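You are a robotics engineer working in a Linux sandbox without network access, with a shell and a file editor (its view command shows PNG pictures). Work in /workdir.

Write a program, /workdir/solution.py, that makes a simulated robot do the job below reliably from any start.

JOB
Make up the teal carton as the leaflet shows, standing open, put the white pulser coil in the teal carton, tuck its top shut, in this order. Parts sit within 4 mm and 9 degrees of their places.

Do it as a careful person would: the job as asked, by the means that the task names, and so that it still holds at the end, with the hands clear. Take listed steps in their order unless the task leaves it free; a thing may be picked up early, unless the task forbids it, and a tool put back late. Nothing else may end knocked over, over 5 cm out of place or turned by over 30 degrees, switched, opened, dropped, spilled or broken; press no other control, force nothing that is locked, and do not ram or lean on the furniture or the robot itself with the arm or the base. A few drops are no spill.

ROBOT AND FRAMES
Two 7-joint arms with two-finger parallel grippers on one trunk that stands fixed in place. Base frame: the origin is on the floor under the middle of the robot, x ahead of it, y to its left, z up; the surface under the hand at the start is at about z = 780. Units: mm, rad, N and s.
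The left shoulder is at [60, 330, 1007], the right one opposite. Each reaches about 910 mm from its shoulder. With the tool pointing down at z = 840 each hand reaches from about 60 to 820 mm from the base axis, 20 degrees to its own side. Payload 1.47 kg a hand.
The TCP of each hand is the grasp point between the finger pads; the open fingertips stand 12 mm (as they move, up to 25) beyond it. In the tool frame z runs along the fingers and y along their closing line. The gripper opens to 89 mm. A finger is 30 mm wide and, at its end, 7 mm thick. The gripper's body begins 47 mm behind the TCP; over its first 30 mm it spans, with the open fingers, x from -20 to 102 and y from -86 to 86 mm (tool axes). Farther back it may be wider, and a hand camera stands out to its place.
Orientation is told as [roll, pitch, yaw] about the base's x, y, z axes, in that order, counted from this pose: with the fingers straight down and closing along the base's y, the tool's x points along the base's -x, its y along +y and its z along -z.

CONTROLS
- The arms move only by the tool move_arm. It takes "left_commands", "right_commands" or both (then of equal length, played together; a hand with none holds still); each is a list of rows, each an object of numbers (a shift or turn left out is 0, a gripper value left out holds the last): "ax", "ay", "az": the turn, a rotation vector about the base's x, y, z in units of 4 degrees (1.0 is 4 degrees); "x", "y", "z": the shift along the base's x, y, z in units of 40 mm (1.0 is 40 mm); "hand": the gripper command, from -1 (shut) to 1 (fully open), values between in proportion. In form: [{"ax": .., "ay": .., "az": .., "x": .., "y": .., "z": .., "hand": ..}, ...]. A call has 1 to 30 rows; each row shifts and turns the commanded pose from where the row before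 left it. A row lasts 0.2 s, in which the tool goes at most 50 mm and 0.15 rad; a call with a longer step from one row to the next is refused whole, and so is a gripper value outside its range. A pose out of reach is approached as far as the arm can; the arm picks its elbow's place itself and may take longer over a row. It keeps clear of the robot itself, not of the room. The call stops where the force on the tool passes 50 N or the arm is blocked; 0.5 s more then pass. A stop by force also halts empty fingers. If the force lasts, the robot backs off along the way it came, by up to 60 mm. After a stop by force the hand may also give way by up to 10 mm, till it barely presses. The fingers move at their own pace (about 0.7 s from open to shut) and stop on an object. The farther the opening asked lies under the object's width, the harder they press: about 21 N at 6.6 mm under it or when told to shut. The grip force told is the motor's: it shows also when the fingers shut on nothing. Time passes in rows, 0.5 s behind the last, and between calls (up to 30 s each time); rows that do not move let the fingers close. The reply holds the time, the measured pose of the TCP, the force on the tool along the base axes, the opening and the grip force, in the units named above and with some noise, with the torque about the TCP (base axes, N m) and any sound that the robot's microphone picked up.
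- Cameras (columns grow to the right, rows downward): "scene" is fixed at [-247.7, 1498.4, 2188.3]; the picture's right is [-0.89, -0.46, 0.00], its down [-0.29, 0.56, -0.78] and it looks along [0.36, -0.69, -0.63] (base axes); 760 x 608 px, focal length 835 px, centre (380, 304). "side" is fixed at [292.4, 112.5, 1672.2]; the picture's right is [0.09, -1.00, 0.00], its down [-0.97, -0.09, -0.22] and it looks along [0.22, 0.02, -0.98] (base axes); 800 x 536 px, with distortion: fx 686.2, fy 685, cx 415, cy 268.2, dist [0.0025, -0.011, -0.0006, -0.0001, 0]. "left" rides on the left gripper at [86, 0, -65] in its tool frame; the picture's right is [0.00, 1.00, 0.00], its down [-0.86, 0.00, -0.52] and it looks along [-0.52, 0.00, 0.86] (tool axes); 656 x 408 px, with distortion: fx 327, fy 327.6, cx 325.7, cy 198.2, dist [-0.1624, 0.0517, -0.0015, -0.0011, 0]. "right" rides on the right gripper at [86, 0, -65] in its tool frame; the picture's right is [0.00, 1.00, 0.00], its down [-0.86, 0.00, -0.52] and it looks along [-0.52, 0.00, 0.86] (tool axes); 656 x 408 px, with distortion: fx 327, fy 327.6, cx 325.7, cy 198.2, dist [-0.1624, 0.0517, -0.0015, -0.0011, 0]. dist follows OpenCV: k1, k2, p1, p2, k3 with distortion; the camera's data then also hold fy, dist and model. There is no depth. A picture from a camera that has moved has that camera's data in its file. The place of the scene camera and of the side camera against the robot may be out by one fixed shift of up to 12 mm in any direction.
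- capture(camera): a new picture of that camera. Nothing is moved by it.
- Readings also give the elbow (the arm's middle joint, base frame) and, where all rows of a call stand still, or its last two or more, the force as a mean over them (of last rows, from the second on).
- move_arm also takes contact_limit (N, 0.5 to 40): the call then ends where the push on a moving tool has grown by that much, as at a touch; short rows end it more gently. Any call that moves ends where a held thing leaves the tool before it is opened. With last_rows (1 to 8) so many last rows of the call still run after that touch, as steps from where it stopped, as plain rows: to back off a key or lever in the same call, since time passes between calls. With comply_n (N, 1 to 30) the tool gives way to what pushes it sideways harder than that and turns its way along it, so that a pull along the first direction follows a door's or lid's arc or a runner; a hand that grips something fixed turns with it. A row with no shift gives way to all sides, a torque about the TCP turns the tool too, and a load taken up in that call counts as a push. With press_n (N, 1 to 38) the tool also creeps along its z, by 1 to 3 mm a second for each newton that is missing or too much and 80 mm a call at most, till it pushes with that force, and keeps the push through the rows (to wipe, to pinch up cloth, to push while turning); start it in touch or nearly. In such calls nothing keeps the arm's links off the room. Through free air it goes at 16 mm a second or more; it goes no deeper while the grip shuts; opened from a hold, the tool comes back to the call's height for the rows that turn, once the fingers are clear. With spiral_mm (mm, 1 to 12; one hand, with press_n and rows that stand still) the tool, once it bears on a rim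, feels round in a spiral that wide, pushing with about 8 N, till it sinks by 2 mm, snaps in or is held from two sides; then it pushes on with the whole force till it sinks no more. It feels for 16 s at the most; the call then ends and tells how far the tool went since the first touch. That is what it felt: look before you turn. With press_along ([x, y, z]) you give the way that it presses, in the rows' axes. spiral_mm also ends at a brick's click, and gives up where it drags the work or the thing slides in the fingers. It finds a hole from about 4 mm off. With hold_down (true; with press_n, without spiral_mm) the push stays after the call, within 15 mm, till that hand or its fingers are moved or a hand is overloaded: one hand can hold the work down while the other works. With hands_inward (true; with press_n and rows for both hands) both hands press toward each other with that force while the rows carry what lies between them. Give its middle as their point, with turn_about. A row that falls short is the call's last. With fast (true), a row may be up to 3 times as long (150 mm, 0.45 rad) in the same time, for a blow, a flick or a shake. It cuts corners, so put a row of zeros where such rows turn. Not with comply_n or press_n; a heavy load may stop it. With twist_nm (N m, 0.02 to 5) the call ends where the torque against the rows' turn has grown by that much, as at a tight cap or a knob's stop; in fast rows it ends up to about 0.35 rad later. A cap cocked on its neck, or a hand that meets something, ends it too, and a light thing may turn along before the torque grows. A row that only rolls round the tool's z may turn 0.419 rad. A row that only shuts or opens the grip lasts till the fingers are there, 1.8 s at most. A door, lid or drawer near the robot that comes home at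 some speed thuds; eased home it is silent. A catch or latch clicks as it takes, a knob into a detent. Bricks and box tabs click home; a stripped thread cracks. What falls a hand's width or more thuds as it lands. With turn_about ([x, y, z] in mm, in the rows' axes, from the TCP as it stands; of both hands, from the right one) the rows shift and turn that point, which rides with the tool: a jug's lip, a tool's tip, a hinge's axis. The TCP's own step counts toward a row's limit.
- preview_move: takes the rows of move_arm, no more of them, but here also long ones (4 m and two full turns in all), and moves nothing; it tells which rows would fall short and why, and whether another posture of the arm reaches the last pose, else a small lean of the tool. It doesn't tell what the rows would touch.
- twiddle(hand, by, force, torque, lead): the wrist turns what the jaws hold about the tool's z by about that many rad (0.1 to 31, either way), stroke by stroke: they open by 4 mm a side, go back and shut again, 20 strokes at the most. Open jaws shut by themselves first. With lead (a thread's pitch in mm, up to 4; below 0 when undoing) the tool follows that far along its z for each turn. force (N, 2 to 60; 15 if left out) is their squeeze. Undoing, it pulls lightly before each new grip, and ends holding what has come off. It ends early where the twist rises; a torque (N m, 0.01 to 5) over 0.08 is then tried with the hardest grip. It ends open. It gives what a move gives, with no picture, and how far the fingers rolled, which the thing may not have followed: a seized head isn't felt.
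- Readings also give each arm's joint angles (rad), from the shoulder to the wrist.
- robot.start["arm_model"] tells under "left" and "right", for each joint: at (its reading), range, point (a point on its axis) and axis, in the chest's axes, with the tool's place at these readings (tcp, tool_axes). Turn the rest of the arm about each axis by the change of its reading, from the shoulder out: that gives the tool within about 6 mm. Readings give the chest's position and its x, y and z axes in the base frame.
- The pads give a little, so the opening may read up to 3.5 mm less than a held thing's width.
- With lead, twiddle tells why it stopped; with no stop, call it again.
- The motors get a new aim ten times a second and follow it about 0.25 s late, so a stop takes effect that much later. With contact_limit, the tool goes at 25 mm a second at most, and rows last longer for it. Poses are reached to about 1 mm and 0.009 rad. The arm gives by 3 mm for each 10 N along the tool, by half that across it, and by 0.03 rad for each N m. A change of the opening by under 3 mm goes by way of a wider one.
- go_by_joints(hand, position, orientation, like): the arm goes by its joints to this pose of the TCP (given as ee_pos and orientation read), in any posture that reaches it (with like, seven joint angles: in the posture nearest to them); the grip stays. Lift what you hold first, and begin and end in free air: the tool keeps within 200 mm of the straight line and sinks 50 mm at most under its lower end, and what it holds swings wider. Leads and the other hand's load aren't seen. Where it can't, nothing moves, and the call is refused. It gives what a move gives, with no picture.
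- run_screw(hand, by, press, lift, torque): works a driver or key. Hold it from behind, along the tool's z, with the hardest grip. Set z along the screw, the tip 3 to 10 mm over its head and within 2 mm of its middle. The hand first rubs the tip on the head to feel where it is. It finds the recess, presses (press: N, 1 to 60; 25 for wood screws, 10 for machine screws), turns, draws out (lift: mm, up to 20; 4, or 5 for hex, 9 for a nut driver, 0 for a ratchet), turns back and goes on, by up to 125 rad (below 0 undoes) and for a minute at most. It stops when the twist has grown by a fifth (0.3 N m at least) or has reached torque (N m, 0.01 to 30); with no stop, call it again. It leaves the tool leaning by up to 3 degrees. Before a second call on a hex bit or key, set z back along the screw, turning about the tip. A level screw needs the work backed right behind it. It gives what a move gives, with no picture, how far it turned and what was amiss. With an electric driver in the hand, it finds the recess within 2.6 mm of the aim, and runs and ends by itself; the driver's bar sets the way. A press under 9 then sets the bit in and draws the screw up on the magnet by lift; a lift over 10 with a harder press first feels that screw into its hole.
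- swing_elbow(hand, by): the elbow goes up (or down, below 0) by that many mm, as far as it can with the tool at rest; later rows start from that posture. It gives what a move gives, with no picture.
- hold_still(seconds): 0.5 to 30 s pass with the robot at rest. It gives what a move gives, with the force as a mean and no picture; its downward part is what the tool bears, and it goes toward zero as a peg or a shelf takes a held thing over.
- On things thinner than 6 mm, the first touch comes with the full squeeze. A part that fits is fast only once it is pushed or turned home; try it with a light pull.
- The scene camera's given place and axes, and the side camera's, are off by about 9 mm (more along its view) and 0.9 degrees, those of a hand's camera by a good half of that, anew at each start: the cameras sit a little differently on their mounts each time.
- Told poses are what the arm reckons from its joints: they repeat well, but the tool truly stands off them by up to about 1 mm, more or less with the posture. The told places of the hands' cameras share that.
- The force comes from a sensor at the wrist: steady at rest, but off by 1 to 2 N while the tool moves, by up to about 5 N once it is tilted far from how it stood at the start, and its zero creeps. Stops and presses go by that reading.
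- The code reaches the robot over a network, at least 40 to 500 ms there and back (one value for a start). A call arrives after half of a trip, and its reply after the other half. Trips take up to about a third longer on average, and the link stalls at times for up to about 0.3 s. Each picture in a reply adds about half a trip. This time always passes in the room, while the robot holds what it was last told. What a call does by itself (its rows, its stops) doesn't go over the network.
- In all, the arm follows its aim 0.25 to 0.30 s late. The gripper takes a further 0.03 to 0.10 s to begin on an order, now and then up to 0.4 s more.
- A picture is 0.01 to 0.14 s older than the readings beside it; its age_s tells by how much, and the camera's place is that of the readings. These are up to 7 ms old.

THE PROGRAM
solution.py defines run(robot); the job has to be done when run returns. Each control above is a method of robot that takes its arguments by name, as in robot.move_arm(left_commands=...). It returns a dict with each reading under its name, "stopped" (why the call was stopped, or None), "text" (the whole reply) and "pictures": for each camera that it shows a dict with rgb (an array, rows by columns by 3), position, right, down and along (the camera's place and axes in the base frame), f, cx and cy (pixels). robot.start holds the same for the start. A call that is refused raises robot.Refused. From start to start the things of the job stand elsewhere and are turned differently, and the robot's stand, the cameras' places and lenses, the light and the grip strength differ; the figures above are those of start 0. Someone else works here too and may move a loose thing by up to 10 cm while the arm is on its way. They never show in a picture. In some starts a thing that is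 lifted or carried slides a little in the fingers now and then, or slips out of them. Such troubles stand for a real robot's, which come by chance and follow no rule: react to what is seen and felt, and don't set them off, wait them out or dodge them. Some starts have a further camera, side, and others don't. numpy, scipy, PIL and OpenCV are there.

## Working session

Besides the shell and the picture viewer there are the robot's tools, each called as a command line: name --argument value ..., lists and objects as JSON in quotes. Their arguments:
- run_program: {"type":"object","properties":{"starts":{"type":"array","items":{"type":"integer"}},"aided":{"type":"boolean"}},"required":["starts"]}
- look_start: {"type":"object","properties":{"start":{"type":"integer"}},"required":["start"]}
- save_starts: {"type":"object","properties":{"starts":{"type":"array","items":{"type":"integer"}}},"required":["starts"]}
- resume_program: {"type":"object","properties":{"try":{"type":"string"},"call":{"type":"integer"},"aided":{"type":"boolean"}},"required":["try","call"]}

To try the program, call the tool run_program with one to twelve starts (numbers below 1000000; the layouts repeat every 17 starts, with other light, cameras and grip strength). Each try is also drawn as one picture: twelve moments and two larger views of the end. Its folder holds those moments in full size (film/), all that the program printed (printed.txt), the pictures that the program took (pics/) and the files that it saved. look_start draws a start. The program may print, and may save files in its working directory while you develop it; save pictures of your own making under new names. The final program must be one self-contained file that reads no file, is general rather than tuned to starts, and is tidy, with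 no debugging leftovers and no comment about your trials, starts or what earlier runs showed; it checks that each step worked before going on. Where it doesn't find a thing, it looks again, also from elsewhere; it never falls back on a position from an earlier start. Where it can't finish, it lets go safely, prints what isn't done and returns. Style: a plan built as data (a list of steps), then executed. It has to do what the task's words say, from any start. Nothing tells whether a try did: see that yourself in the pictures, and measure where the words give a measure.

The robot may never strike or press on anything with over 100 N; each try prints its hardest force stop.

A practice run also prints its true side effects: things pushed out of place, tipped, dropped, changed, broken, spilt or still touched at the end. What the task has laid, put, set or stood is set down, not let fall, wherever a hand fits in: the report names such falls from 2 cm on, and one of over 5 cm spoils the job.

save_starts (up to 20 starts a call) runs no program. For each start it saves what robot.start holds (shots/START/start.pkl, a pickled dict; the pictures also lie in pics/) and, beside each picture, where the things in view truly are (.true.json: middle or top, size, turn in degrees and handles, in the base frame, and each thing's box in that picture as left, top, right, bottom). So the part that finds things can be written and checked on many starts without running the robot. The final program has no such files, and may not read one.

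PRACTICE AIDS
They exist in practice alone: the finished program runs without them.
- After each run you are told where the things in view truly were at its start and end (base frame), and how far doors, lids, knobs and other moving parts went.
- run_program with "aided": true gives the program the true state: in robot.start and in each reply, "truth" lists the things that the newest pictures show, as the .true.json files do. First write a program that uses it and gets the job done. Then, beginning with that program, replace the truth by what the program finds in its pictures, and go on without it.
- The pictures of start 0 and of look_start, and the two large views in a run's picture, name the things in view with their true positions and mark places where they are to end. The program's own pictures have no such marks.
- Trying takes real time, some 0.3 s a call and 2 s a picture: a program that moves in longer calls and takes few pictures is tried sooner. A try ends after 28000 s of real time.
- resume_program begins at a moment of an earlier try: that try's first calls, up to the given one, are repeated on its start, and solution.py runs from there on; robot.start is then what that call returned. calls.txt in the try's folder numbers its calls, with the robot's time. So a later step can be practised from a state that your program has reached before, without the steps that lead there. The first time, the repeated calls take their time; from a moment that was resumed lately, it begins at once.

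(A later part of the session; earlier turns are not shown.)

```bash
cd /workdir; sed -n 1,400p src/d_job.py
```

```text
# ---------------------------------------------------------------- the job

def holder_grip(pitch, tip):
    """The left TCP in the carton frame: fingers on front and back, the hand pitched toward the top."""
    return tips(BASE, rot(X, -pitch) @ frame(-Z, Y), tip, SIDE)[0]


def across(lean=0, away=0):
    """The right hand in an end frame, closing across the lid's hinge; it leans toward the
    tuck's side and away from the left hand."""
    return rot(X, -away) @ frame(rot(Y, lean) @ -Z, Y)


def facing(point, distance, yaw, lean=0, aside=0):
    """A hand that points at a place from that far, leaning toward its camera's side and across."""
    R = rot(Z, yaw) @ rot(Y, lean) @ rot(X, aside) @ down(0)
    return pose(R, point - R @ (25, 0, distance))


ALONG = frame(-Z, -X)                  # the right hand closing along the lid's hinge
CARRY, STEADY = holder_grip(15, (0, -3.5, -4)), holder_grip(25, (0, -3.5, 9))
UPRIGHT = pose(frame(Y, -X))           # the carton on its spot, the top lid's hinge away from the robot
INVERTED = pose(rot(X, -90))
CLEAR = pose(rot(X, -3), (0, 4, 0.6))  # keeps the right hand off the left one's camera
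BETWEEN = pose(rot(X, -5), (0, -2, 1))     # the same, with the fingers between the upright dust flaps
REACHING = pose(rot(X, -8), (0, 1, 0.6))   # the same, with the fingertips low
HOLDING = pose(rot(X, -8), (0, -4, 1.3))   # the same, with a fingertip on both dust flaps
ENTRY = 101                            # a tuck bent this far goes in between the wall and the dust flaps
PINS = -23.5                           # the top of the packed coil in the top's end frame
STATION = 170                          # the carton is made up this high over the table
SHOULDER = {"left": np.array([60, 330]), "right": np.array([60, -330])}
LOOKOUTS = ((0, (530, -20)), (30, (520, 170)), (-20, (560, -140)), (-70, (520, -20)))
CARTON, COIL = Load(SIDE, "find the carton"), Load(COIL_WIDE, "find the coil")
SIDELONG = (-0.34, -0.29, -0.17, 2.5, 1.03, 1.47, -2.24)   # the left arm with its hand level
PARKING = {"left": (pose(down(0), (380, 380, 1110)), (0.3, 0.15, 0.05, 2.0, 0.0, 1.0, 0.4)),
           "right": (pose(down(0), (400, -300, 1100)), (0.7, 0.2, 0.0, 1.6, 0.0, 1.3, 0.5))}


class Job:
    def __init__(self, robot):
        self.link = Link(robot)
        self.left, self.right = Arm(self.link, "left"), Arm(self.link, "right")
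        self.views = [View(robot.start["pictures"][arm.side], arm.mount)
                      for arm in (self.right, self.left) if arm.side in robot.start["pictures"]]
        self.carton = None             # as last seen
        self.rest = self.table = self.coil = self.spot = self.station = None
        self.grip = CARRY              # the left TCP in the carton frame
        self.E = None                  # the end being worked on
        self.coil_grip = None          # the right TCP where it took the coil, and its lean
        self.packed = False            # whether the coil is in the carton

    def park(self, arm):
        arm.rise(TABLE + 220)
        arm.swing(*PARKING[arm.side])

    def look_around(self, *likely):
        """Pictures of the table from one place after another, those of the likely places first."""
        self.park(self.right)
        self.park(self.left)
        for yaw, place in chain(((0, place[:2]) for place in likely), LOOKOUTS):
            yield self.right.look(facing(np.r_[place, TABLE], 215, yaw, -22, 15 * (place[1] > 100)))

    def set_down(self, arm, T):
        """Put a hand's load on the table with the TCP at T, and take the hand away."""
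        arm.lower(T)
        arm.release(arm.load.width + 18)
        arm.back_off(85, step=15)

    # ------------------------------------------------------------ finding things

    def find_blank(self):
        for view in chain(() if self.carton else self.views, self.look_around()):
            matches = [search(view, [lying(place, yaw, 6) for yaw in range(0, 360, 10)], 24, 4)
                       for place in patches(view, TABLE + REST)]
            score, blank = max(matches, key=lambda match: match[0], default=(0, None))
            if score > 0.45:
                self.carton, share = fit([view], blank, (1, 5, 5, 6, 0, 0, 0, 3))
                if share > 0.6:
                    self.park(self.left)
                    return
        raise Setback("the flat carton is not in sight")

    def calibrate(self, arm, poses):
        """Solve the place of a hand's camera, and that of the blank, from several views of it; returns these."""
        views = [arm.look(T) for T in poses]
        blank, share = fit(views, self.carton, (0.5, 12, 12, 4, 1, 1, 1, 3), arm.mount, reach=40)
        if share < 0.6:
            arm.mount[:] = 0
            self.park(arm)
            raise Setback("the flat carton is not where it was", "find the blank")
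        arm.mount[:3] -= finger_miss(views, arm.pose, arm.gap) * arm.pose[:3, 2] @ views[-1].told[:3, :3]
        self.carton = fit(views, blank, (2, 2, 2, 1, 1, 1, 1, 3), reach=4)[0]
        return views

    def survey(self):
        place, arm = self.carton.K[:3, 3], self.right
        toward = heading(place[:2] - SHOULDER["right"])
        self.park(arm)
        way = rot(Z, toward) @ rot(Y, -30) @ -Z
        poses = [pose(frame(way, rot(Z, toward + yaw) @ X), place - 150 * way) for yaw in (-95, -10, 75)]
        near = self.calibrate(arm, poses)
        self.rest = level(self.carton.K)
        views = self.views[:1] + list(islice(self.look_around(), 2))
        self.table = TableMap(views, place)
        self.find_coil(views + near)
        self.choose_spot()
        self.park(arm)

    def find_coil(self, views=(), likely=(), skip=()):
        """Pick out likely places in wide views, and look at each from close by."""
        seen = list(skip)
        rest = apply(self.rest, [(x, 0, PIN_TOP) for x in (-25, 0, 25)])
        for view in chain(views, self.look_around(*likely)):
            for score, F in spot_coil(view, pose(p=(550, 0, TABLE + PIN_TOP)), 330, 12):
                place = F[:3, 3]
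                if score < 0.06 or self.table.at(self.table.to_edge, place)[0] < 15:
                    continue
                if all(np.linalg.norm(place - other) > 25 for other in chain(seen, rest)):
                    seen.append(place)
                    if self.sight_coil(place):
                        return
        raise Setback("the coil is not in sight")

    def sight_coil(self, place):
        """Tells whether the coil stands near a place."""
        toward = heading(place[:2] - SHOULDER["right"])
        for aside in (0, -20, 20):     # glare may hide its pins from one side
            view = self.right.look(facing(place, 160, toward, -18, aside))
            score, F = spot_coil(view, pose(p=place), 42)[0]
            if score > 0.14:
                self.coil = F
                return True
        return False

    def recover_coil(self):
        """Look for a lost coil in the carton, then under the hand, then all over the table."""
        under = self.right.aim[:3, 3]
        self.right.rise(TABLE + 150)
        if self.sight_contents():
            return "centre the coil"
        self.find_coil(likely=[under], skip=[self.carton.K[:3, 3]])
        return "pick up the coil"

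    def look_from_three_sides(self, place):
        toward, views = heading(place[:2] - SHOULDER["right"]), []
        for turn, lean in ((-130, 32), (0, 5), (120, 32)):
            self.right.turn_to(facing(place, 180, toward + turn, lean), strict=False)
            views.append(self.right.look())
        return views

    def find_carton(self):
        """Find a carton that was dropped or moved, and see how it has come to rest."""
        last = self.left.aim if self.carton.K[2, 3] > TABLE + 60 else self.carton.K
        last, seen = np.r_[last[:2, 3], TABLE + HALF], []
        self.park(self.right)
        self.park(self.left)
        nearby = self.look_from_three_sides(last)   # from above, an open carton shows no print
        for view in chain(nearby, self.look_around()):
            for place in sorted(patches(view, TABLE + HALF), key=lambda place: np.linalg.norm(place - last)):
                off = np.linalg.norm(place - last)
                if off > 350 or self.table.at(self.table.to_tall, place)[0] < 3:
                    continue
                if all(np.linalg.norm(place - other) > 30 for other in seen):
                    seen.append(place)
                    views = nearby if off < 40 else self.look_from_three_sides(place)
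                    carton, score = locate(views, self.carton, place)
                    if score > 0.4:
                        return self.take_up(carton)
        raise Setback("the carton is not in sight")

    def take_up(self, carton):
        """Bring the hands to a carton that was found again; tells how to go on with it."""
        self.carton = carton
        if carton.upright:
            return "restand the carton"
        if self.packed:
            raise Setback("the carton has fallen over with the coil in it")
        self.park(self.right)
        self.left.turn_to((pose(down(heading(carton.K[:3, 1])), carton.K[:3, 3] + 150 * Z), 76))
        return "lift the carton"

    def choose_spot(self):
        """The place for the carton that leaves both hands the most room, near the rest, and the
        station: a place in the air near it where the right hand reaches well."""
        def lack(have, need):
            return np.maximum(need - have, 0)

        places = np.array([(x, y, TABLE) for x in range(455, 720, 6) for y in range(-250, 250, 6)])
        rest = apply(self.rest, [(x, y, 0) for x in (-40, 0, 45) for y in (-22, 22)])
        reach = {side: np.linalg.norm(places[:, :2] - SHOULDER[side], axis=1) for side in SHOULDER}
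        table, options = self.table, []
        for yaw in (-8, -2, 5, 14, 23):
            R = rot(Z, yaw)
            near = (np.r_[rest, [self.coil[:3, 3]]] - places[:, None]) @ R
            apart = np.linalg.norm(near[..., :2], axis=2)
            lane = np.hypot(lack(55, abs(near[..., 0])), lack(70, abs(near[..., 1] - 90)))
            to_edge = table.at(table.to_edge, places)
            hemmed = 5 * lack(to_edge, 40) + 0.35 * lack(to_edge, 90) + 5 * lack(750, reach["left"])
            for behind, need in ((-100, 80), (-80, 75), (0, 112), (100, 80), (200, 45), (300, 15)):
                hemmed += 2 * lack(table.at(table.to_tall, places + R @ Y * behind), need)
            cost = hemmed + 5 * lack(645, reach["right"])
            cost += 3 * lack(apart[:, :-1].min(1), 75) + 3 * lack(lane[:, :-1].min(1), 8)
            cost += 2 * lack(apart[:, -1], 95) + 2 * lack(lane[:, -1], 22)
            cost += 1.5 * lack(self.coil_grips(places, R @ X)[1].max(0), 18)
            cost += 0.03 * np.linalg.norm(places - self.rest[:3, 3], axis=1) + 0.1 * abs(yaw - 12)
            spot = places[cost.argmin()]
            aloft = hemmed + 20 * lack(585, reach["right"]) + 0.1 * np.linalg.norm(places - spot, axis=1)
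            options.append((cost.min(), pose(R, spot), pose(R, places[aloft.argmin()] + STATION * Z)))
        _, self.spot, self.station = min(options, key=lambda option: option[0])

    # ------------------------------------------------------------ opening the blank

    def sight_blank(self):
        place, yaw = self.carton.K[:3, 3], heading(self.carton.K[:3, 1])
        self.park(self.left)
        self.calibrate(self.left, [facing(place, 115, turn, lean)
                                   for turn, lean in ((yaw - 170, -18), (yaw - 85, -18), (yaw, 12), (yaw, -15))])
        self.rest = level(self.carton.K)

    def astray(self):
        """How far the blank has to go along the rest, so that a finger gets behind its lower edge."""
        near, far = apply(inv(self.rest), self.carton.edges)
        return -4 - near[0] if near[2] < far[2] - 1 else (44 if self.carton.flat else 53) - far[0]

    def open_blank(self):
        """Squeeze the blank by its folded edges and bend it past square, so that it stays open."""
        arm, R, blank = self.left, down(90), self.carton
        near, far = apply(inv(level(blank.K)), blank.edges)
        slope, edge = heading((far - near)[::2]), np.linalg.norm(far - near) / 2
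        fresh = blank.flat and near[2] > far[2] - 1    # it lies as it came, over the rest's rib
        way = 1 if fresh or slope > 0 else -1          # toward the robot or away from it
        D = level(blank.K) @ pose(rot(Y, -slope), (REST + HALF * np.sin(np.radians(blank.corner))) * Z)
        deep, steep = 13 if fresh else 8, 15 if blank.flat else 9
        side = -1 if fresh else way                    # the finger at the higher edge goes down first
        push = np.clip((4.5 if fresh else 2) - side * self.astray(), 1.5, 9)

        def first_finger(out, z, lean):
            return tips(D, rot(Y, side * lean) @ R, (side * (edge + out), 0, z), OPEN, side)

        def both(x, z, lean, gap):
            leaning = rot(Y, -way * lean) @ R
            return tips(self.rest, leaning, np.array([BLOCK + way * (x - BLOCK), 0, z]) + 10.5 * leaning[:, 2], gap)

        arm.hover(first_finger(7, 70, steep), first_finger(5, 19, steep))
        for last in (False, True):
            seen, share = fit([arm.look()], blank, (1, 4, 4, 3, 1, 1, 3, 3))
            if share < 0.4 or np.linalg.norm((seen.K - blank.K)[:3, 3]) > 4:
                raise Setback("the flat carton has moved", "find the blank" if fresh else "find the carton")
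            if not last:
                arm.move(first_finger(3.5, -deep, steep), step=5, contact_limit=3 if fresh else 8)
        gripping = first_finger(-push, -min(deep, 11), 0.5)
        arm.move(first_finger(-push, -deep, steep), first_finger(-push, -deep, deep / 2), gripping,
                 step=5, turn=0.03, contact_limit=8)
        if fresh:                      # the grip stalls till the hand rises
            arm.grip(37)
            rises = [shift(arm.aim, D[:3, :3] @ by) for by in ((0, 0, 3), (0, 0, 7), (8, 0, 36.7))]
            arm.attempt(*rises, both(24, 58, 2, 37), step=45)
            arm.attempt(both(22, 57, 12, 37), both(18.8, 54.6, 22, 37), step=10)
        else:                          # its lowest corner stays on the rest's block
            path = []
            for gap in np.linspace(min(2 * edge - 1, 85), 37, 13):
                half = np.degrees(np.arccos(gap / 2 / SIDE))
                lean = min(half, 22 if way > 0 else 34)
                x, _, z = rot(Y, -lean) @ Z * SIDE * np.sin(np.radians(half))
                path.append(both(38 + x, 15.5 + z, lean, gap))
            arm.attempt(*path, turn=0.15)
        if arm.gap > 80:
            arm.move(gripping[0], step=10, contact_limit=3)
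            arm.grip(OPEN)
            arm.back_off(50, step=10)
            raise Setback("the flat carton does not open", "find the blank")
        self.link.wait(1)
        arm.move(both(19, 50, 22, 48), both(17, 46, 20, 58), both(14, 44, 12, 68), both(14, 44, 0, 76),
                 step=10, turn=0.05)
        self.link.wait(1)
        self.carton = lying(arm.aim[:3, 3], heading(self.rest[:3, 0]), 90)
        arm.hover(shift(arm.aim, 45 * Z))

    def sight_lying(self):
        arm, K = self.left, self.carton.K
        views = [arm.look((facing(K[:3, 3], 95, heading(K[:3, 1]), 10, aside), 76)) for aside in (-28, 0)]
        carton, score = refit(views, self.carton)
        if score < 0.4:
            raise Setback("the carton does not lie where it was", "find the carton")
        self.carton = carton

    def put_blank_back(self):
        """Push a blank that has slipped to where it can be gripped. Only its edges are touched:
        squashed flat, it would not open any more."""
        def stroke(R, gap, finger, *stops):
            return [tips(self.rest, R, (x, 0, z), gap, finger) for x, z in stops]

        arm = self.left
        for _ in range(5):
            near, far = apply(inv(self.rest), self.carton.edges)
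            by = self.astray()
            if abs(far[1]) > 25 or near[0] < -65 or far[2] < 10:
                raise Setback("the flat carton has fallen off its rest", "find the carton")
            if abs(by) < 2.7:
                return "open the blank"
            if by > 0:                 # with a finger on either side of the rest
                x = near[0] - 15
                path = stroke(down(0), 52, 0, (x - 10, 80), (x - 8, 30), (x - 8, 5), (x + by, 5), (x + by - 5, 5))
            else:
                x, touch = far[0], max(far[0] + by - 0.18 * (far[2] - 12), 45.5)
                path = stroke(rot(Y, 10) @ down(90), OPEN, 1,
                              (x - 12, 85), (x + 3, 40), (x + 3, 12), (touch, 12), (x + by + 5, 12))
            arm.turn_to(path[0])
            arm.hover(path[1], step=20)
            arm.attempt(*path[2:], step=3, contact_limit=8)
            arm.hover(shift(arm.aim, 70 * Z), step=15)
            self.carton = replace(self.carton, K=shift(self.carton.K, by * self.rest[:3, 0]))
            self.sight_lying()
        raise Setback("the flat carton does not go back into its place")

    def lift_carton(self):
        """Take the lying carton by its upright walls and bring it to the station, bottom up."""
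        arm = self.left
        self.sight_lying()
        if self.carton.corner < 50:
            raise Setback("the carton has folded flat again", "put the blank back")
        quarter = self.carton.quarter
        grip = shift(CARRY, quarter % 2 * 10 * Y)
        place, toward_top = self.carton.K[:3, 3], self.carton.K[:3, 1]
        slope = np.clip(np.degrees(np.arcsin(toward_top[2])), -15, 30)
        T = pose(rot(Z, heading(toward_top) - 90) @ rot(X, slope), place) @ grip
        arm.move(shift(T, 25 * Z), T, step=15)
        self.take_hold(pose(rot(Y, 90 * quarter)) @ grip if quarter else CARRY)
        arm.move(shift(T, 40 * Z), step=10)
        arm.turn_to(pose(self.station[:3, :3], place + 70 * Z) @ grip)
        arm.hover(self.station @ INVERTED @ CARRY)

    # ------------------------------------------------------------ the carton in the left hand

    def take_hold(self, grip):
        self.left.seize(CARTON, 38)
        self.grip = grip

    @property
    def held(self):
        """Where the carton should be, going by the left hand."""
        return self.left.pose @ inv(self.grip)

    def inspect(self, end, doubt=(1.5, 3, 3, 3, 1, 1, 4)):
        """Look at the held carton from both hands; returns their views, and how far the carton is
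        off its place."""
        arm, K = self.right, self.held
        views = [self.left.look(), arm.look(tips(K @ ENDS[end], across(away=20), (0, 15, 80), arm.opening))]
        self.carton, share = fit(views, replace(self.carton, K=K), doubt)
        self.E = self.carton.K @ ENDS[end]
        if share < 0.4:
            raise Setback("the carton is not seen in the left hand")
        off = inv(K) @ self.carton.K
        return views, off[:3, 3], np.degrees(rotvec(off[:3, :3]))

    def reseat(self, grip, pinch):
        """Take the carton by its sides, and let the left hand grip it anew: that squares it.
        If the left hand is to come from another side, it makes room for the turn."""
        left, right, end = self.left, self.right, ENDS["bottom"]
        K, T, turning = self.held, left.pose, self.grip[:3, 2] @ grip[:3, 2] < 0.7
        off = inv(K) @ self.carton.K
        tilt = np.degrees(rotvec(off[:3, :3])[0])
        E = K @ pose(rot(X, tilt * (abs(tilt) > 3)), off[:3, 3] * (0, 1, 1)) @ end
        right.turn_to(tips(E, ALONG, (0, 0, 75), 60))
        right.move(tips(E, ALONG, (0, 0, 30), 60), tips(E, ALONG, (0, 0, -8.5), SIDE)[0], step=15)
        right.grip(pinch)
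        left.release(66 if turning else 54)
        try:
            goal = tips(T @ inv(grip) @ end, ALONG, (0, 0, -8.5), SIDE)[0]
            if turning:
                left.back_off(55, step=15)
                right.turn_to(goal, strict=False)
                left.move(T, step=10)
            right.attempt(goal, step=3, turn=0.05)
            self.take_hold(grip)
        finally:
            right.grip(58)
            right.back_off(85, step=20)

    def square(self):
        if self.grip[:3, 2] @ CARRY[:3, 2] < 0.7:
            self.carton = replace(self.carton, K=self.held)
            self.reseat(CARRY, 42)
        self.right.hover(tips(self.held @ ENDS["bottom"], across(away=20), (0, 60, 120), 60))
        self.inspect("bottom", (1.5, 5, 5, 6, 1, 1, 10))
        self.reseat(CARRY, 43)
        self.carton = replace(self.carton, corner=90)
        _, off, turn = self.inspect("bottom")
        if abs(self.carton.corner - 90) > 5 or abs(off).max() > 4.5 or abs(turn).max() > 4:
            raise Setback("the carton is not square in the hand")

    def roll(self, way, K):
        left, right = self.left, self.right
        right.hover(shift(right.aim, (0, -120, 40)))
        left.hover(left.aim @ pose(rot(Z, 90 * way)), self.station @ K @ STEADY)

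    def turn_over(self):
        self.reseat(STEADY, 41)
```

```bash
cd /workdir; sed -n 401,790p src/d_job.py; cat src/e_plan.py
```

```text
        self.roll(1, UPRIGHT)
        _, off, turn = self.inspect("top")
        if abs(off).max() > 5 or abs(turn).max() > 5:
            self.roll(-1, INVERTED)
            self.inspect("bottom", (1.5, 5, 5, 6, 1, 1, 2))
            raise Setback("the carton has slid in the fingers")
        toward_camera = max(turn[0] + off[2] / 2, 0)   # the right hand leans away by as much
        self.E = self.E @ pose(rot(X, -toward_camera))

    # ------------------------------------------------------------ the carton on its spot

    @property
    def standing(self):
        return shift(self.spot, (HALF + 1) * Z) @ UPRIGHT

    def stand(self):
        left, right = self.left, self.right
        right.hover(shift(right.aim, (0, -90, 20)))
        if not left.lower(self.standing @ self.grip):
            left.hover(shift(left.aim, 90 * Z))
            self.coil = shift(self.spot, PIN_TOP * Z)   # nothing else is loose on the table
            self.choose_spot()
            raise Setback("something is in the way of the carton")
        self.carton = replace(self.carton, K=self.standing)
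        self.let_go()
        try:
            self.sight_standing()
        finally:
            left.hover(shift(left.aim, self.spot[:3, :3] @ (0, 110, 110)))

    def restand(self):
        """Carry the standing carton to its spot and hold it there, or over it if the lid is yet to be laid back."""
        arm, E = self.right, self.carton.K @ ENDS["top"]
        arm.turn_to(tips(E, ALONG, (0, 0, 75), 66))
        arm.move(tips(E, ALONG, (0, 0, 30), 66), tips(E, ALONG, (0, 0, -8.5), SIDE)[0], step=15)
        arm.seize(CARTON, 38)
        T = tips(self.standing @ ENDS["top"], ALONG, (0, 0, -8.5), SIDE)[0]
        arm.hover(shift(arm.aim, 45 * Z), step=15)
        arm.turn_to(shift(T, 45 * Z))
        self.set_down(arm, T)
        self.carton = replace(self.carton, K=self.standing)
        self.steady()
        if self.packed:
            return "fold the top dust flaps"
        if self.carton.top[0] > -50:
            arm.hover(shift(arm.aim, (0, -120, 150)))
            self.left.hover(shift(self.left.aim, 45 * Z), self.station @ UPRIGHT @ STEADY)
            self.inspect("top")
        return "crease the top tuck"

    def let_go(self):
        """Open the left hand and draw it out level, from under the lid."""
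        left = self.left
        left.release(62)
        T = pose(left.aim[:3, :3], [*left.aim[:2, 3], (self.carton.K @ STEADY)[2, 3]])
        out = self.carton.K[:3, 2]
        left.hover(T, shift(T, 22 * out), shift(T, 45 * out + 8 * Z), step=8)

    def sight_standing(self):
        """Measure the free carton with both cameras; returns the view from above."""
        K = self.carton.K
        T = K @ STEADY
        if self.left.aim[2, 2] < -0.9:
            self.left.swing(shift(T, 240 * K[:3, 2] + 200 * Z), SIDELONG)
        views = [self.left.look(shift(T, 30 * Z - 135 * T[:3, 2])),
                 self.right.look(tips(K @ ENDS["top"], across(away=10), (0, 10, 75), self.right.opening))]
        carton, share = fit(views, self.carton, (4, 1, 4, 0.5, 5, 0.5))
        off = inv(self.standing) @ carton.K
        if share < 0.5 or np.linalg.norm(off[:3, 3]) > 12 or np.degrees(np.linalg.norm(rotvec(off[:3, :3]))) > 12:
            raise Setback("the carton does not stand where it was put", "find the carton")
        self.carton = carton
        return views[1]

    def steady(self):
        left = self.left
        self.sight_standing()
        T = self.carton.K @ STEADY
        out = self.carton.K[:3, 2]
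        left.hover((shift(T, 45 * out + 10 * Z), 62))
        left.move(shift(T, 18 * out), T, step=10)
        self.take_hold(STEADY)
        self.inspect("top", (1.5, 1, 3, 1, 1, 1))

    # ------------------------------------------------------------ the flaps of one end

    def trace(self, *stops, step, offset=CLEAR):
        """Lead the right hand's fingertips through stops of lean, x, z, opening and finger."""
        self.right.move(*[tips(self.E @ offset, across(lean), (x, 0, z), gap, finger)
                          for lean, x, z, gap, finger in stops], step=step, turn=0.08)

    def crease(self, end):
        """Take the tuck between the fingers and swing the lid back under it, which bends the tuck in."""
        arm, hinge = self.right, np.array([-HALF, 0, 0.5])
        E = self.E @ CLEAR
        arm.hover(tips(E, across(), hinge + 75 * Z, 56))
        arm.move(tips(E, across(), hinge + 45 * Z, 6.5)[0], step=10)
        arm.grip(6.5)
        path = ((-12, 8, 6), (-25, 15, 6), (-38, 22, 6), (-50, 27, 5), (-61, 30, 3))
        arm.move(*[tips(E, across(lean), hinge + rot(Y, lid) @ Z * LID - across(lean) @ (0, aside, 2), 6.5, -1)
                   for lid, lean, aside in path], step=5)
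        arm.grip(16)
        arm.back_off(50, step=8)
        if self.sight_folds(end)[1] < 35:
            raise Setback("the tuck is not creased")

    def sight_folds(self, end):
        """The angles of a lid that stands up or leans back, and of its tuck."""
        arm, above = self.right, tips(self.E @ CLEAR, across(), (-45, -15, 85), 16)
        self.carton = folds(arm.look(above), self.carton, end)
        if getattr(self.carton, end)[1] < 35:      # from above, the tuck may be seen edge on
            self.carton = folds(arm.look(tips(self.E, ALONG, (-35, 0, 100), 16)), self.carton, end)
            arm.hover(above, strict=False)
        return getattr(self.carton, end)[:2]

    def lay_back(self):
        """Bend the top lid far back, out of the coil's and the fingers' way."""
        if self.sight_folds("top")[0] > -10:
            self.unbend("top")
        self.trace((22, -8, 60, 6.5, -1), (22, -12, 29, 6.5, -1), step=20, offset=BETWEEN)
        self.trace((22, -24, 23, 6.5, -1), (20, -31, 13, 6.5, -1), step=4, offset=BETWEEN)
        self.trace((10, -38, 6, 6.5, -1), (-2, -43, 0.3, 6.5, -1), step=4)
        self.link.wait(2)
        self.trace((10, -38, 6, 6.5, -1), step=10)
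        self.trace((20, -30, 14, 6.5, -1), (22, -18, 28, 6.5, -1), (10, -10, 65, 16, -1), step=10, offset=BETWEEN)
        self.carton = replace(self.carton, top=(-72, *self.carton.top[1:]))

    def widen(self):
        """Bend the weak top dust flap outward, so that the coil's foot gets past it."""
        arm = self.right
        arm.hover(tips(self.E, across(), (2, -1.5, 60), 6.5))
        arm.move(tips(self.E, across(), (2, -1.5, 12), 6.5), step=12)
        arm.move(tips(self.E, across(), (2, 15.5, 12), 6.5), step=4)
        self.link.wait(1)
        arm.hover(tips(self.E, across(), (2, 8, 14), 6.5), tips(self.E, across(), (2, 8, 65), 16), step=12)
        self.carton = replace(self.carton, top=(*self.carton.top[:2], -25))

    def pinch_flaps(self):
        """Sweep both bottom dust flaps inward at once, and press them flat, the stiff one the deeper."""
        arm, E = self.right, self.E
        arm.hover(tips(E, ALONG, (3, 0, 60), 58))
        arm.move(tips(E, ALONG, (3, 0, 9), 58), step=15)
        arm.grip(8)
        arm.move(*[tips(E, rot(X, 6) @ ALONG, (3, 0, z), 8) for z in (5, 1.9)], step=3)
        self.link.wait(2)
        arm.hover(tips(E, ALONG, (3, 0, 65), 8), step=15)
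        if not flaps_meet(arm.look(), E):
            raise Setback("the dust flaps are not folded")
        self.carton = replace(self.carton, bottom=(*self.carton.bottom[:2], 60))

    def push_flaps(self):
        """Fold the top dust flaps one by one with a corner of the shut fingers."""
        arm = self.right

        def corner(away, y, z, side):
            R = across(away=away)
            return tips(self.E, R, np.array([2, y, z]) + side * 15 * R[:, 0], 8)

        arm.hover(corner(-10, 46, 45, 1), step=20)
        arm.move(corner(-10, 46, 3, 1), corner(-6, 36, 7, 1), corner(0, 28, 12, 1), step=6)
        arm.move(corner(0, 16, 11, 1), corner(0, 8, 6, 1), corner(0, 3, 3, 1), step=3)
        self.link.wait(1)
        arm.move(corner(0, 3, 35, 1), corner(35, -28, 32, -1), step=20)
        arm.move(corner(35, -28, 16, -1), step=6)
        arm.move(corner(35, -18, 13, -1), corner(35, -11, 7, -1), corner(35, -8, -1.5, -1), step=3)
        self.link.wait(2)
        arm.hover(corner(35, -8, 30, -1), tips(self.E, across(), (0, 0, 65), 8), step=15)
        self.carton = replace(self.carton, top=(*self.carton.top[:2], 60))
        for view in self.inspect("top")[0]:
            if copper_and_light(view, self.E @ pose(p=PINS * Z), 15)[0].max() > 0.16:
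                raise Setback("the dust flaps do not cover the coil")

    def sight_lid(self, end, view=None):
        """Tells whether an end is tucked shut, and notes the angles of its lid and tuck."""
        view, believed = view or self.inspect(end)[0][1], getattr(self.carton, end)[0]
        upright = min(believed, 0)     # till it leans over, only its blank inside shows
        for lean in (20, -20, None):   # glare may hide its print from one side
            self.carton = folds(view, self.carton, end, [*range(90, 17, -4), upright], (0, 70, ENTRY))
            lid, tuck, _ = getattr(self.carton, end)
            if lid > 10 or believed < 10 or not lean:
                return lid > 84 and tuck > 45
            view = self.right.look(tips(self.E, across(lean, 8), (1.6 * lean, -10, 85), self.right.opening))

    def bring_lid_over(self):
        """One finger lifts the lid along its arc and tips it over while the other holds the dust flaps down."""
        self.trace((-9, -74, 58, 86, -1), step=25, offset=REACHING)
        self.right.grip(86)
        self.trace((-9, -74, -7, 86, -1), step=10, offset=REACHING)
        self.trace((-9, -63.5, -7, 79, -1), (-5, -62.8, 1, 79, -1), (-2, -60, 11, 79, -1), (0, -54.5, 19, 71, -1),
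                   (0, -43.5, 26, 56, -1), (4, -26, 28, 38, -1), step=5, offset=REACHING)
        self.trace((12, 10, 3.5, 38, 1), step=5, offset=HOLDING)
        self.trace((15, 10, 3.5, 26.5, 1), step=2.5, offset=HOLDING)
        self.trace((13, -4, 22, 30.5, -1), (10, 0, 16.5, 34, -1), (3, -1, 10.8, 34, -1), step=4)

    def aim_tuck(self, end):
        """One finger holds the lid while the other bends the tuck, little by little, till it points
        at the slot behind the wall; tells whether it does."""
        arm = self.right
        doubt = np.r_[1.5, 1, 1, 1, 1, 1, 2, 0, 0, 0, 0]
        doubt[FOLDS[end]] = 5, 15
        guess = replace(self.carton, **{end: (65, getattr(self.carton, end)[1], 80)})
        self.carton = fit([arm.look()], guess, doubt, reach=10)[0]
        self.E = self.carton.K @ ENDS[end]
        self.trace((3, -1.3, 10.8, 29, -1), (3, -1.3, 10.8, 25, -1), (11.5, 23, 5.8, 28.5, 1), step=3)
        for _ in range(9):
            tuck = cut_edges(arm.look(), self.E)[1]
            if tuck > ENTRY - 2:
                break
            arm.grip(arm.opening - np.clip((ENTRY - tuck) / 4.5, 0.8, 2.5))
        return abs(tuck - ENTRY) < 6.5

    def dip_tuck(self):
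        """Take the finger off the tuck, and lower the lid till the tuck is in the slot."""
        arm = self.right
        x = apply(inv(self.E) @ arm.pose, (0, arm.gap / 2, finger_length(arm.gap)))[0] + 2
        path = ((11, x, 5.8), (10, x, 2.4), (2.5, x + 1, 2.4))
        self.trace(*[(*stop, arm.opening, 1) for stop in path], step=1.5)

    def unbend(self, end):
        """Lead the lid back by the tuck's edge, and push that edge outward: the tuck opens again."""
        self.trace((5, 26, 12, 30, 1), (0, 26, 50, 30, 1), (0, 33, 45, 6.5, -1), (0, 33, 3, 6.5, -1), step=10)
        path = ((0, 20, 3), (0, 12, 8), (0, 3.5, 21), (3, -12.7, 30), (8, -31, 30), (12, -45, 23),
                (15, -53, 13.5), (15, -65, 20.5))
        self.trace(*[(lean, x + 7, z, 6.5, -1) for lean, x, z in path], step=5)
        self.link.wait(1)
        self.trace((15, -50, 25, 6.5, -1), (5, -35, 65, 6.5, -1), step=10)
        self.carton = replace(self.carton, **{end: (-45, 70, getattr(self.carton, end)[2])})

    def tuck(self, end):
        self.sight_lid(end)
        lid = getattr(self.carton, end)[0]
        if lid < 78:
            if lid > -5:
                self.unbend(end)
            self.bring_lid_over()
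            if not self.aim_tuck(end):
                self.unbend(end)
                raise Setback("the tuck does not point at the slot")
            self.dip_tuck()
        gap = self.right.opening
        self.trace((3, 4, 4.5, gap, -1), (0, 7, 0.8, gap, -1), step=2)
        self.trace((0, 8, 60, gap, -1), step=15)
        self.carton = replace(self.carton, **{end: (90, ENTRY, 90)})
        if not self.sight_lid(end):
            raise Setback("the lid is not tucked in")
        self.carton = replace(self.carton, **{end: (90, ENTRY, 90)})

    # ------------------------------------------------------------ the coil

    def coil_grips(self, middles, toward_lid):
        """Ways to take the coil by its sides, as yaw and lean, and the room that each leaves
        beside a carton standing at each of these places."""
        def distance(points, others):
            return np.linalg.norm((points[:, None] - others)[..., :2], axis=2).min(0)

        first = wrap(heading(self.coil[:3, 0]) + 30, 180) - 30
        ways, rooms = [(yaw, lean) for lean in (0, -12) for yaw in (first, first + 180) if yaw < 175], []
        for yaw, lean in ways:
            T = pose(rot(Z, yaw) @ rot(Y, lean) @ down(0), self.coil[:3, 3])
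            fingers = apply(T, [(0, y, 0) for y in (-38, -15, 15, 38)])
            body = apply(T, [(102, 0, -62), (60, 0, -62), (0, 60, -62), (0, -60, -62)])
            room = np.minimum(distance(fingers, middles) - 50,
                              distance(np.r_[fingers, body], middles + 45 * toward_lid) - 44)
            clear = self.table.at(self.table.to_tall, body).min() - 8
            rooms.append(np.minimum(room, min(2 * clear, 20)) + 0.4 * lean - 0.01 * abs(yaw + 70))
        return ways, np.array(rooms)

    def pick_coil(self):
        if self.packed:
            return "centre the coil"
        arm = self.right
        arm.hover(shift(arm.aim, 25 * Z))
        ways, rooms = self.coil_grips(self.carton.K[None, :3, 3], -self.carton.K[:3, 0])
        if rooms.max() < 0:
            self.choose_spot()
            if np.linalg.norm((self.standing - self.carton.K)[:3, 3]) > 15:
                raise Setback("the coil lies too near the carton", "restand the carton")
        yaw, lean = ways[rooms.argmax()]
        R = rot(Z, yaw) @ rot(Y, lean) @ down(0)
        floor = self.coil[:3, 3] - PIN_TOP * Z
        arm.turn_to(tips(BASE, R, floor + 110 * Z, 40))
        for height, slack, limit in ((50, 8, 40), (9, 2.5, 4)):
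            stopped = arm.attempt(tips(BASE, R, floor + height * Z, 40), step=12, contact_limit=limit)
            score, F = spot_coil(arm.look(), self.coil, 30)[0]
            off = inv(self.coil) @ F
            if score < (0.07 if np.linalg.norm(off[:3, 3]) < slack else 0.14):
                raise Setback("the coil has been moved", "find the coil")
            self.coil = F
            floor = F[:3, 3] - PIN_TOP * Z
            if stopped or np.linalg.norm(off[:3, 3]) > slack or abs(wrap(heading(off[:3, 0]), 180)) > 10:
                raise Setback("the coil is not between the fingers")
        arm.seize(COIL, 14)
        self.coil_grip = arm.aim, lean
        arm.hover(shift(arm.aim, 30 * Z), shift(arm.aim, 85 * Z))

    def put_coil_back(self):
        arm, T = self.right, self.coil_grip[0]
        arm.rise(TABLE + 130, step=10)
        arm.turn_to(shift(T, 85 * Z))
        self.set_down(arm, T)

    def put_coil(self):
        """Lower the coil along the flap that was bent outward, and let it go as deep as the fingers fit in."""
        arm = self.right

        def over(y, z, away=self.coil_grip[1]):
            return tips(self.carton.K @ ENDS["top"], across(away=away), (0.6, y, z), COIL_WIDE)[0]

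        arm.turn_to(over(10, 60, 10))
        carton, share = fit([arm.look()], self.carton, (3, 0.3, 3, 0.2, 3, 0.2), reach=10)
        if share < 0.35:
            self.put_coil_back()
            raise Setback("the carton does not stand where it was put", "find the carton")
        if np.linalg.norm((carton.K - self.carton.K)[:3, 3]) > 3:
            self.carton = carton
        arm.hover(over(4, 50), over(4, 34), step=15)
        arm.attempt(over(4, 22), over(-0.5, 16), over(-1, -4.5), step=4, contact_limit=3)
        if arm.pose[2, 3] > over(0, 2.5)[2, 3]:
            raise Setback("the coil does not go into the carton")
        arm.release(COIL_WIDE + 4)
        arm.hover(shift(arm.aim, 25 * Z), shift(arm.aim, 70 * Z), step=8)
        if not self.sight_contents():
            raise Setback("the coil is not seen in the carton", "find the coil")

    def centre_coil(self):
        """Slide the coil to the middle of the carton's floor, with the shut fingers pressing on its pins."""
        arm = self.right
        for slack in (0.65, 0.7, 0.8, 1):
            self.sight_standing()
            E = self.carton.K @ ENDS["top"]
            off = inv(E) @ self.coil
            place, yaw = off[:3, 3] * (1, 1, 0), wrap(heading(off[:3, 1]), 180)
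            if max(np.linalg.norm(place) / 4, abs(yaw) / 9) < slack:
                return
            R, over = rot(Z, yaw / 2) @ across(), np.clip(0.65 * place, -4.5, 4.5)
            arm.hover(tips(E, R, over + 55 * Z, 0))
            for z, step in ((PINS + 5, 8), (PINS - 6, 1)):
                arm.attempt(tips(E, R, over + z * Z, 0), step=step, contact_limit=2)
            slid = E @ inv(pose(rot(Z, yaw), place)) @ inv(E) @ arm.aim
            arm.attempt(*3 * [arm.aim], slid, step=1.5, turn=0.03, press_n=3)
            arm.aim = arm.pose
            arm.back_off(75, step=10)
            if not self.sight_contents():
                break
        raise Setback("the coil does not sit in the middle of the carton")

    def sight_contents(self):
        """Tells whether the coil stands in the carton."""
        arm, E = self.right, self.carton.K @ ENDS["top"]
        arm.turn_to(tips(E, across(), (0, -58, 62), arm.opening))
        score, F = spot_coil(arm.look(), pose(p=[*E[:2, 3], TABLE + PIN_TOP + 2]), 14)[0]
        self.packed = score > 0.08
        if self.packed:
            self.coil = F
        return self.packed

    # ------------------------------------------------------------ ending

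    def finish(self):
        self.let_go()
        if not self.sight_lid("top", self.sight_standing()):
            raise Setback("the top has sprung open", "steady the carton")
        self.right.hover(shift(self.right.aim, 60 * Z))

    def clear_hands(self):
        """After a setback, lift the right hand clear, and the left one if it has come out empty."""
        with suppress(Setback):
            self.right.rise(min(self.right.pose[2, 3] + 70, TABLE + 300), step=15)
            if not self.left.load:
                self.left.grip(max(self.left.opening, 62))
                self.left.attempt(shift(self.left.pose, -50 * self.left.pose[:3, 2]), step=15)

    def give_up(self):
        """Set down what the hands hold, and take them away."""
        left, right = self.left, self.right
        with suppress(Setback):
            if right.load == COIL:
                self.put_coil_back()
            elif right.load:
                self.set_down(right, tips(self.standing @ ENDS["top"], ALONG, (0, 0, -8.5), SIDE)[0])
            self.park(right)
        with suppress(Setback):
            if left.load and self.held[2, 1] > 0.5:
                self.stand()
            elif left.load:
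                self.set_down(left, shift(self.spot, (HALF + 1) * Z) @ CARRY)
            left.rise(TABLE + 150)


# ---------------------------------------------------------------- the plan

# A lasting step stays done when a setback leads back to an earlier one.
Step = namedtuple("Step", "name action arguments lasting", defaults=((), False))

PLAN = [
    Step("find the blank", Job.find_blank),
    Step("survey the table", Job.survey, lasting=True),
    Step("measure the blank", Job.sight_blank),
    Step("open the blank", Job.open_blank),
    Step("lift the carton", Job.lift_carton),
    Step("square the carton", Job.square),
    Step("crease the bottom tuck", Job.crease, ("bottom",), lasting=True),
    Step("fold the bottom dust flaps", Job.pinch_flaps, lasting=True),
    Step("tuck the bottom shut", Job.tuck, ("bottom",), lasting=True),
    Step("turn the carton over", Job.turn_over),
    Step("crease the top tuck", Job.crease, ("top",), lasting=True),
    Step("lay the top lid back", Job.lay_back),
    Step("widen the opening", Job.widen),
    Step("stand the carton", Job.stand),
    Step("pick up the coil", Job.pick_coil),
    Step("put the coil in", Job.put_coil),
    Step("centre the coil", Job.centre_coil),
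    Step("steady the carton", Job.steady),
    Step("fold the top dust flaps", Job.push_flaps, lasting=True),
    Step("tuck the top shut", Job.tuck, ("top",)),
    Step("let go", Job.finish),
]
# These run only after a setback; each tells at which step the work goes on.
REMEDIES = [
    Step("put the blank back", Job.put_blank_back),
    Step("find the carton", Job.find_carton),
    Step("restand the carton", Job.restand),
    Step("find the coil", Job.recover_coil),
]
TRIES = 5


def execute(job, plan, remedies):
    steps = {step.name: step for step in plan + remedies}
    names = [step.name for step in plan]
    following = dict(zip(names, names[1:]))
    failures, done = Counter(), set()
    name = reached = names[0]
    while name:
        step = steps[name]
        reached = name if name in names else reached
        try:
            onward = None if name in done else step.action(job, *step.arguments)
            if step.lasting:
                done.add(name)
            name = onward or following.get(name)
        except Setback as setback:
            print(f"{name}: {setback}")
            failures[name] += 1
            job.clear_hands()
            if failures[name] >= TRIES:
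                job.give_up()
                print("Not done:", ", ".join(n for n in names[names.index(reached):] if n not in done))
                return
            name = setback.remedy or name
    print("The coil is in the carton, and the carton is shut.")


def run(robot):
    execute(Job(robot), PLAN, REMEDIES)
```

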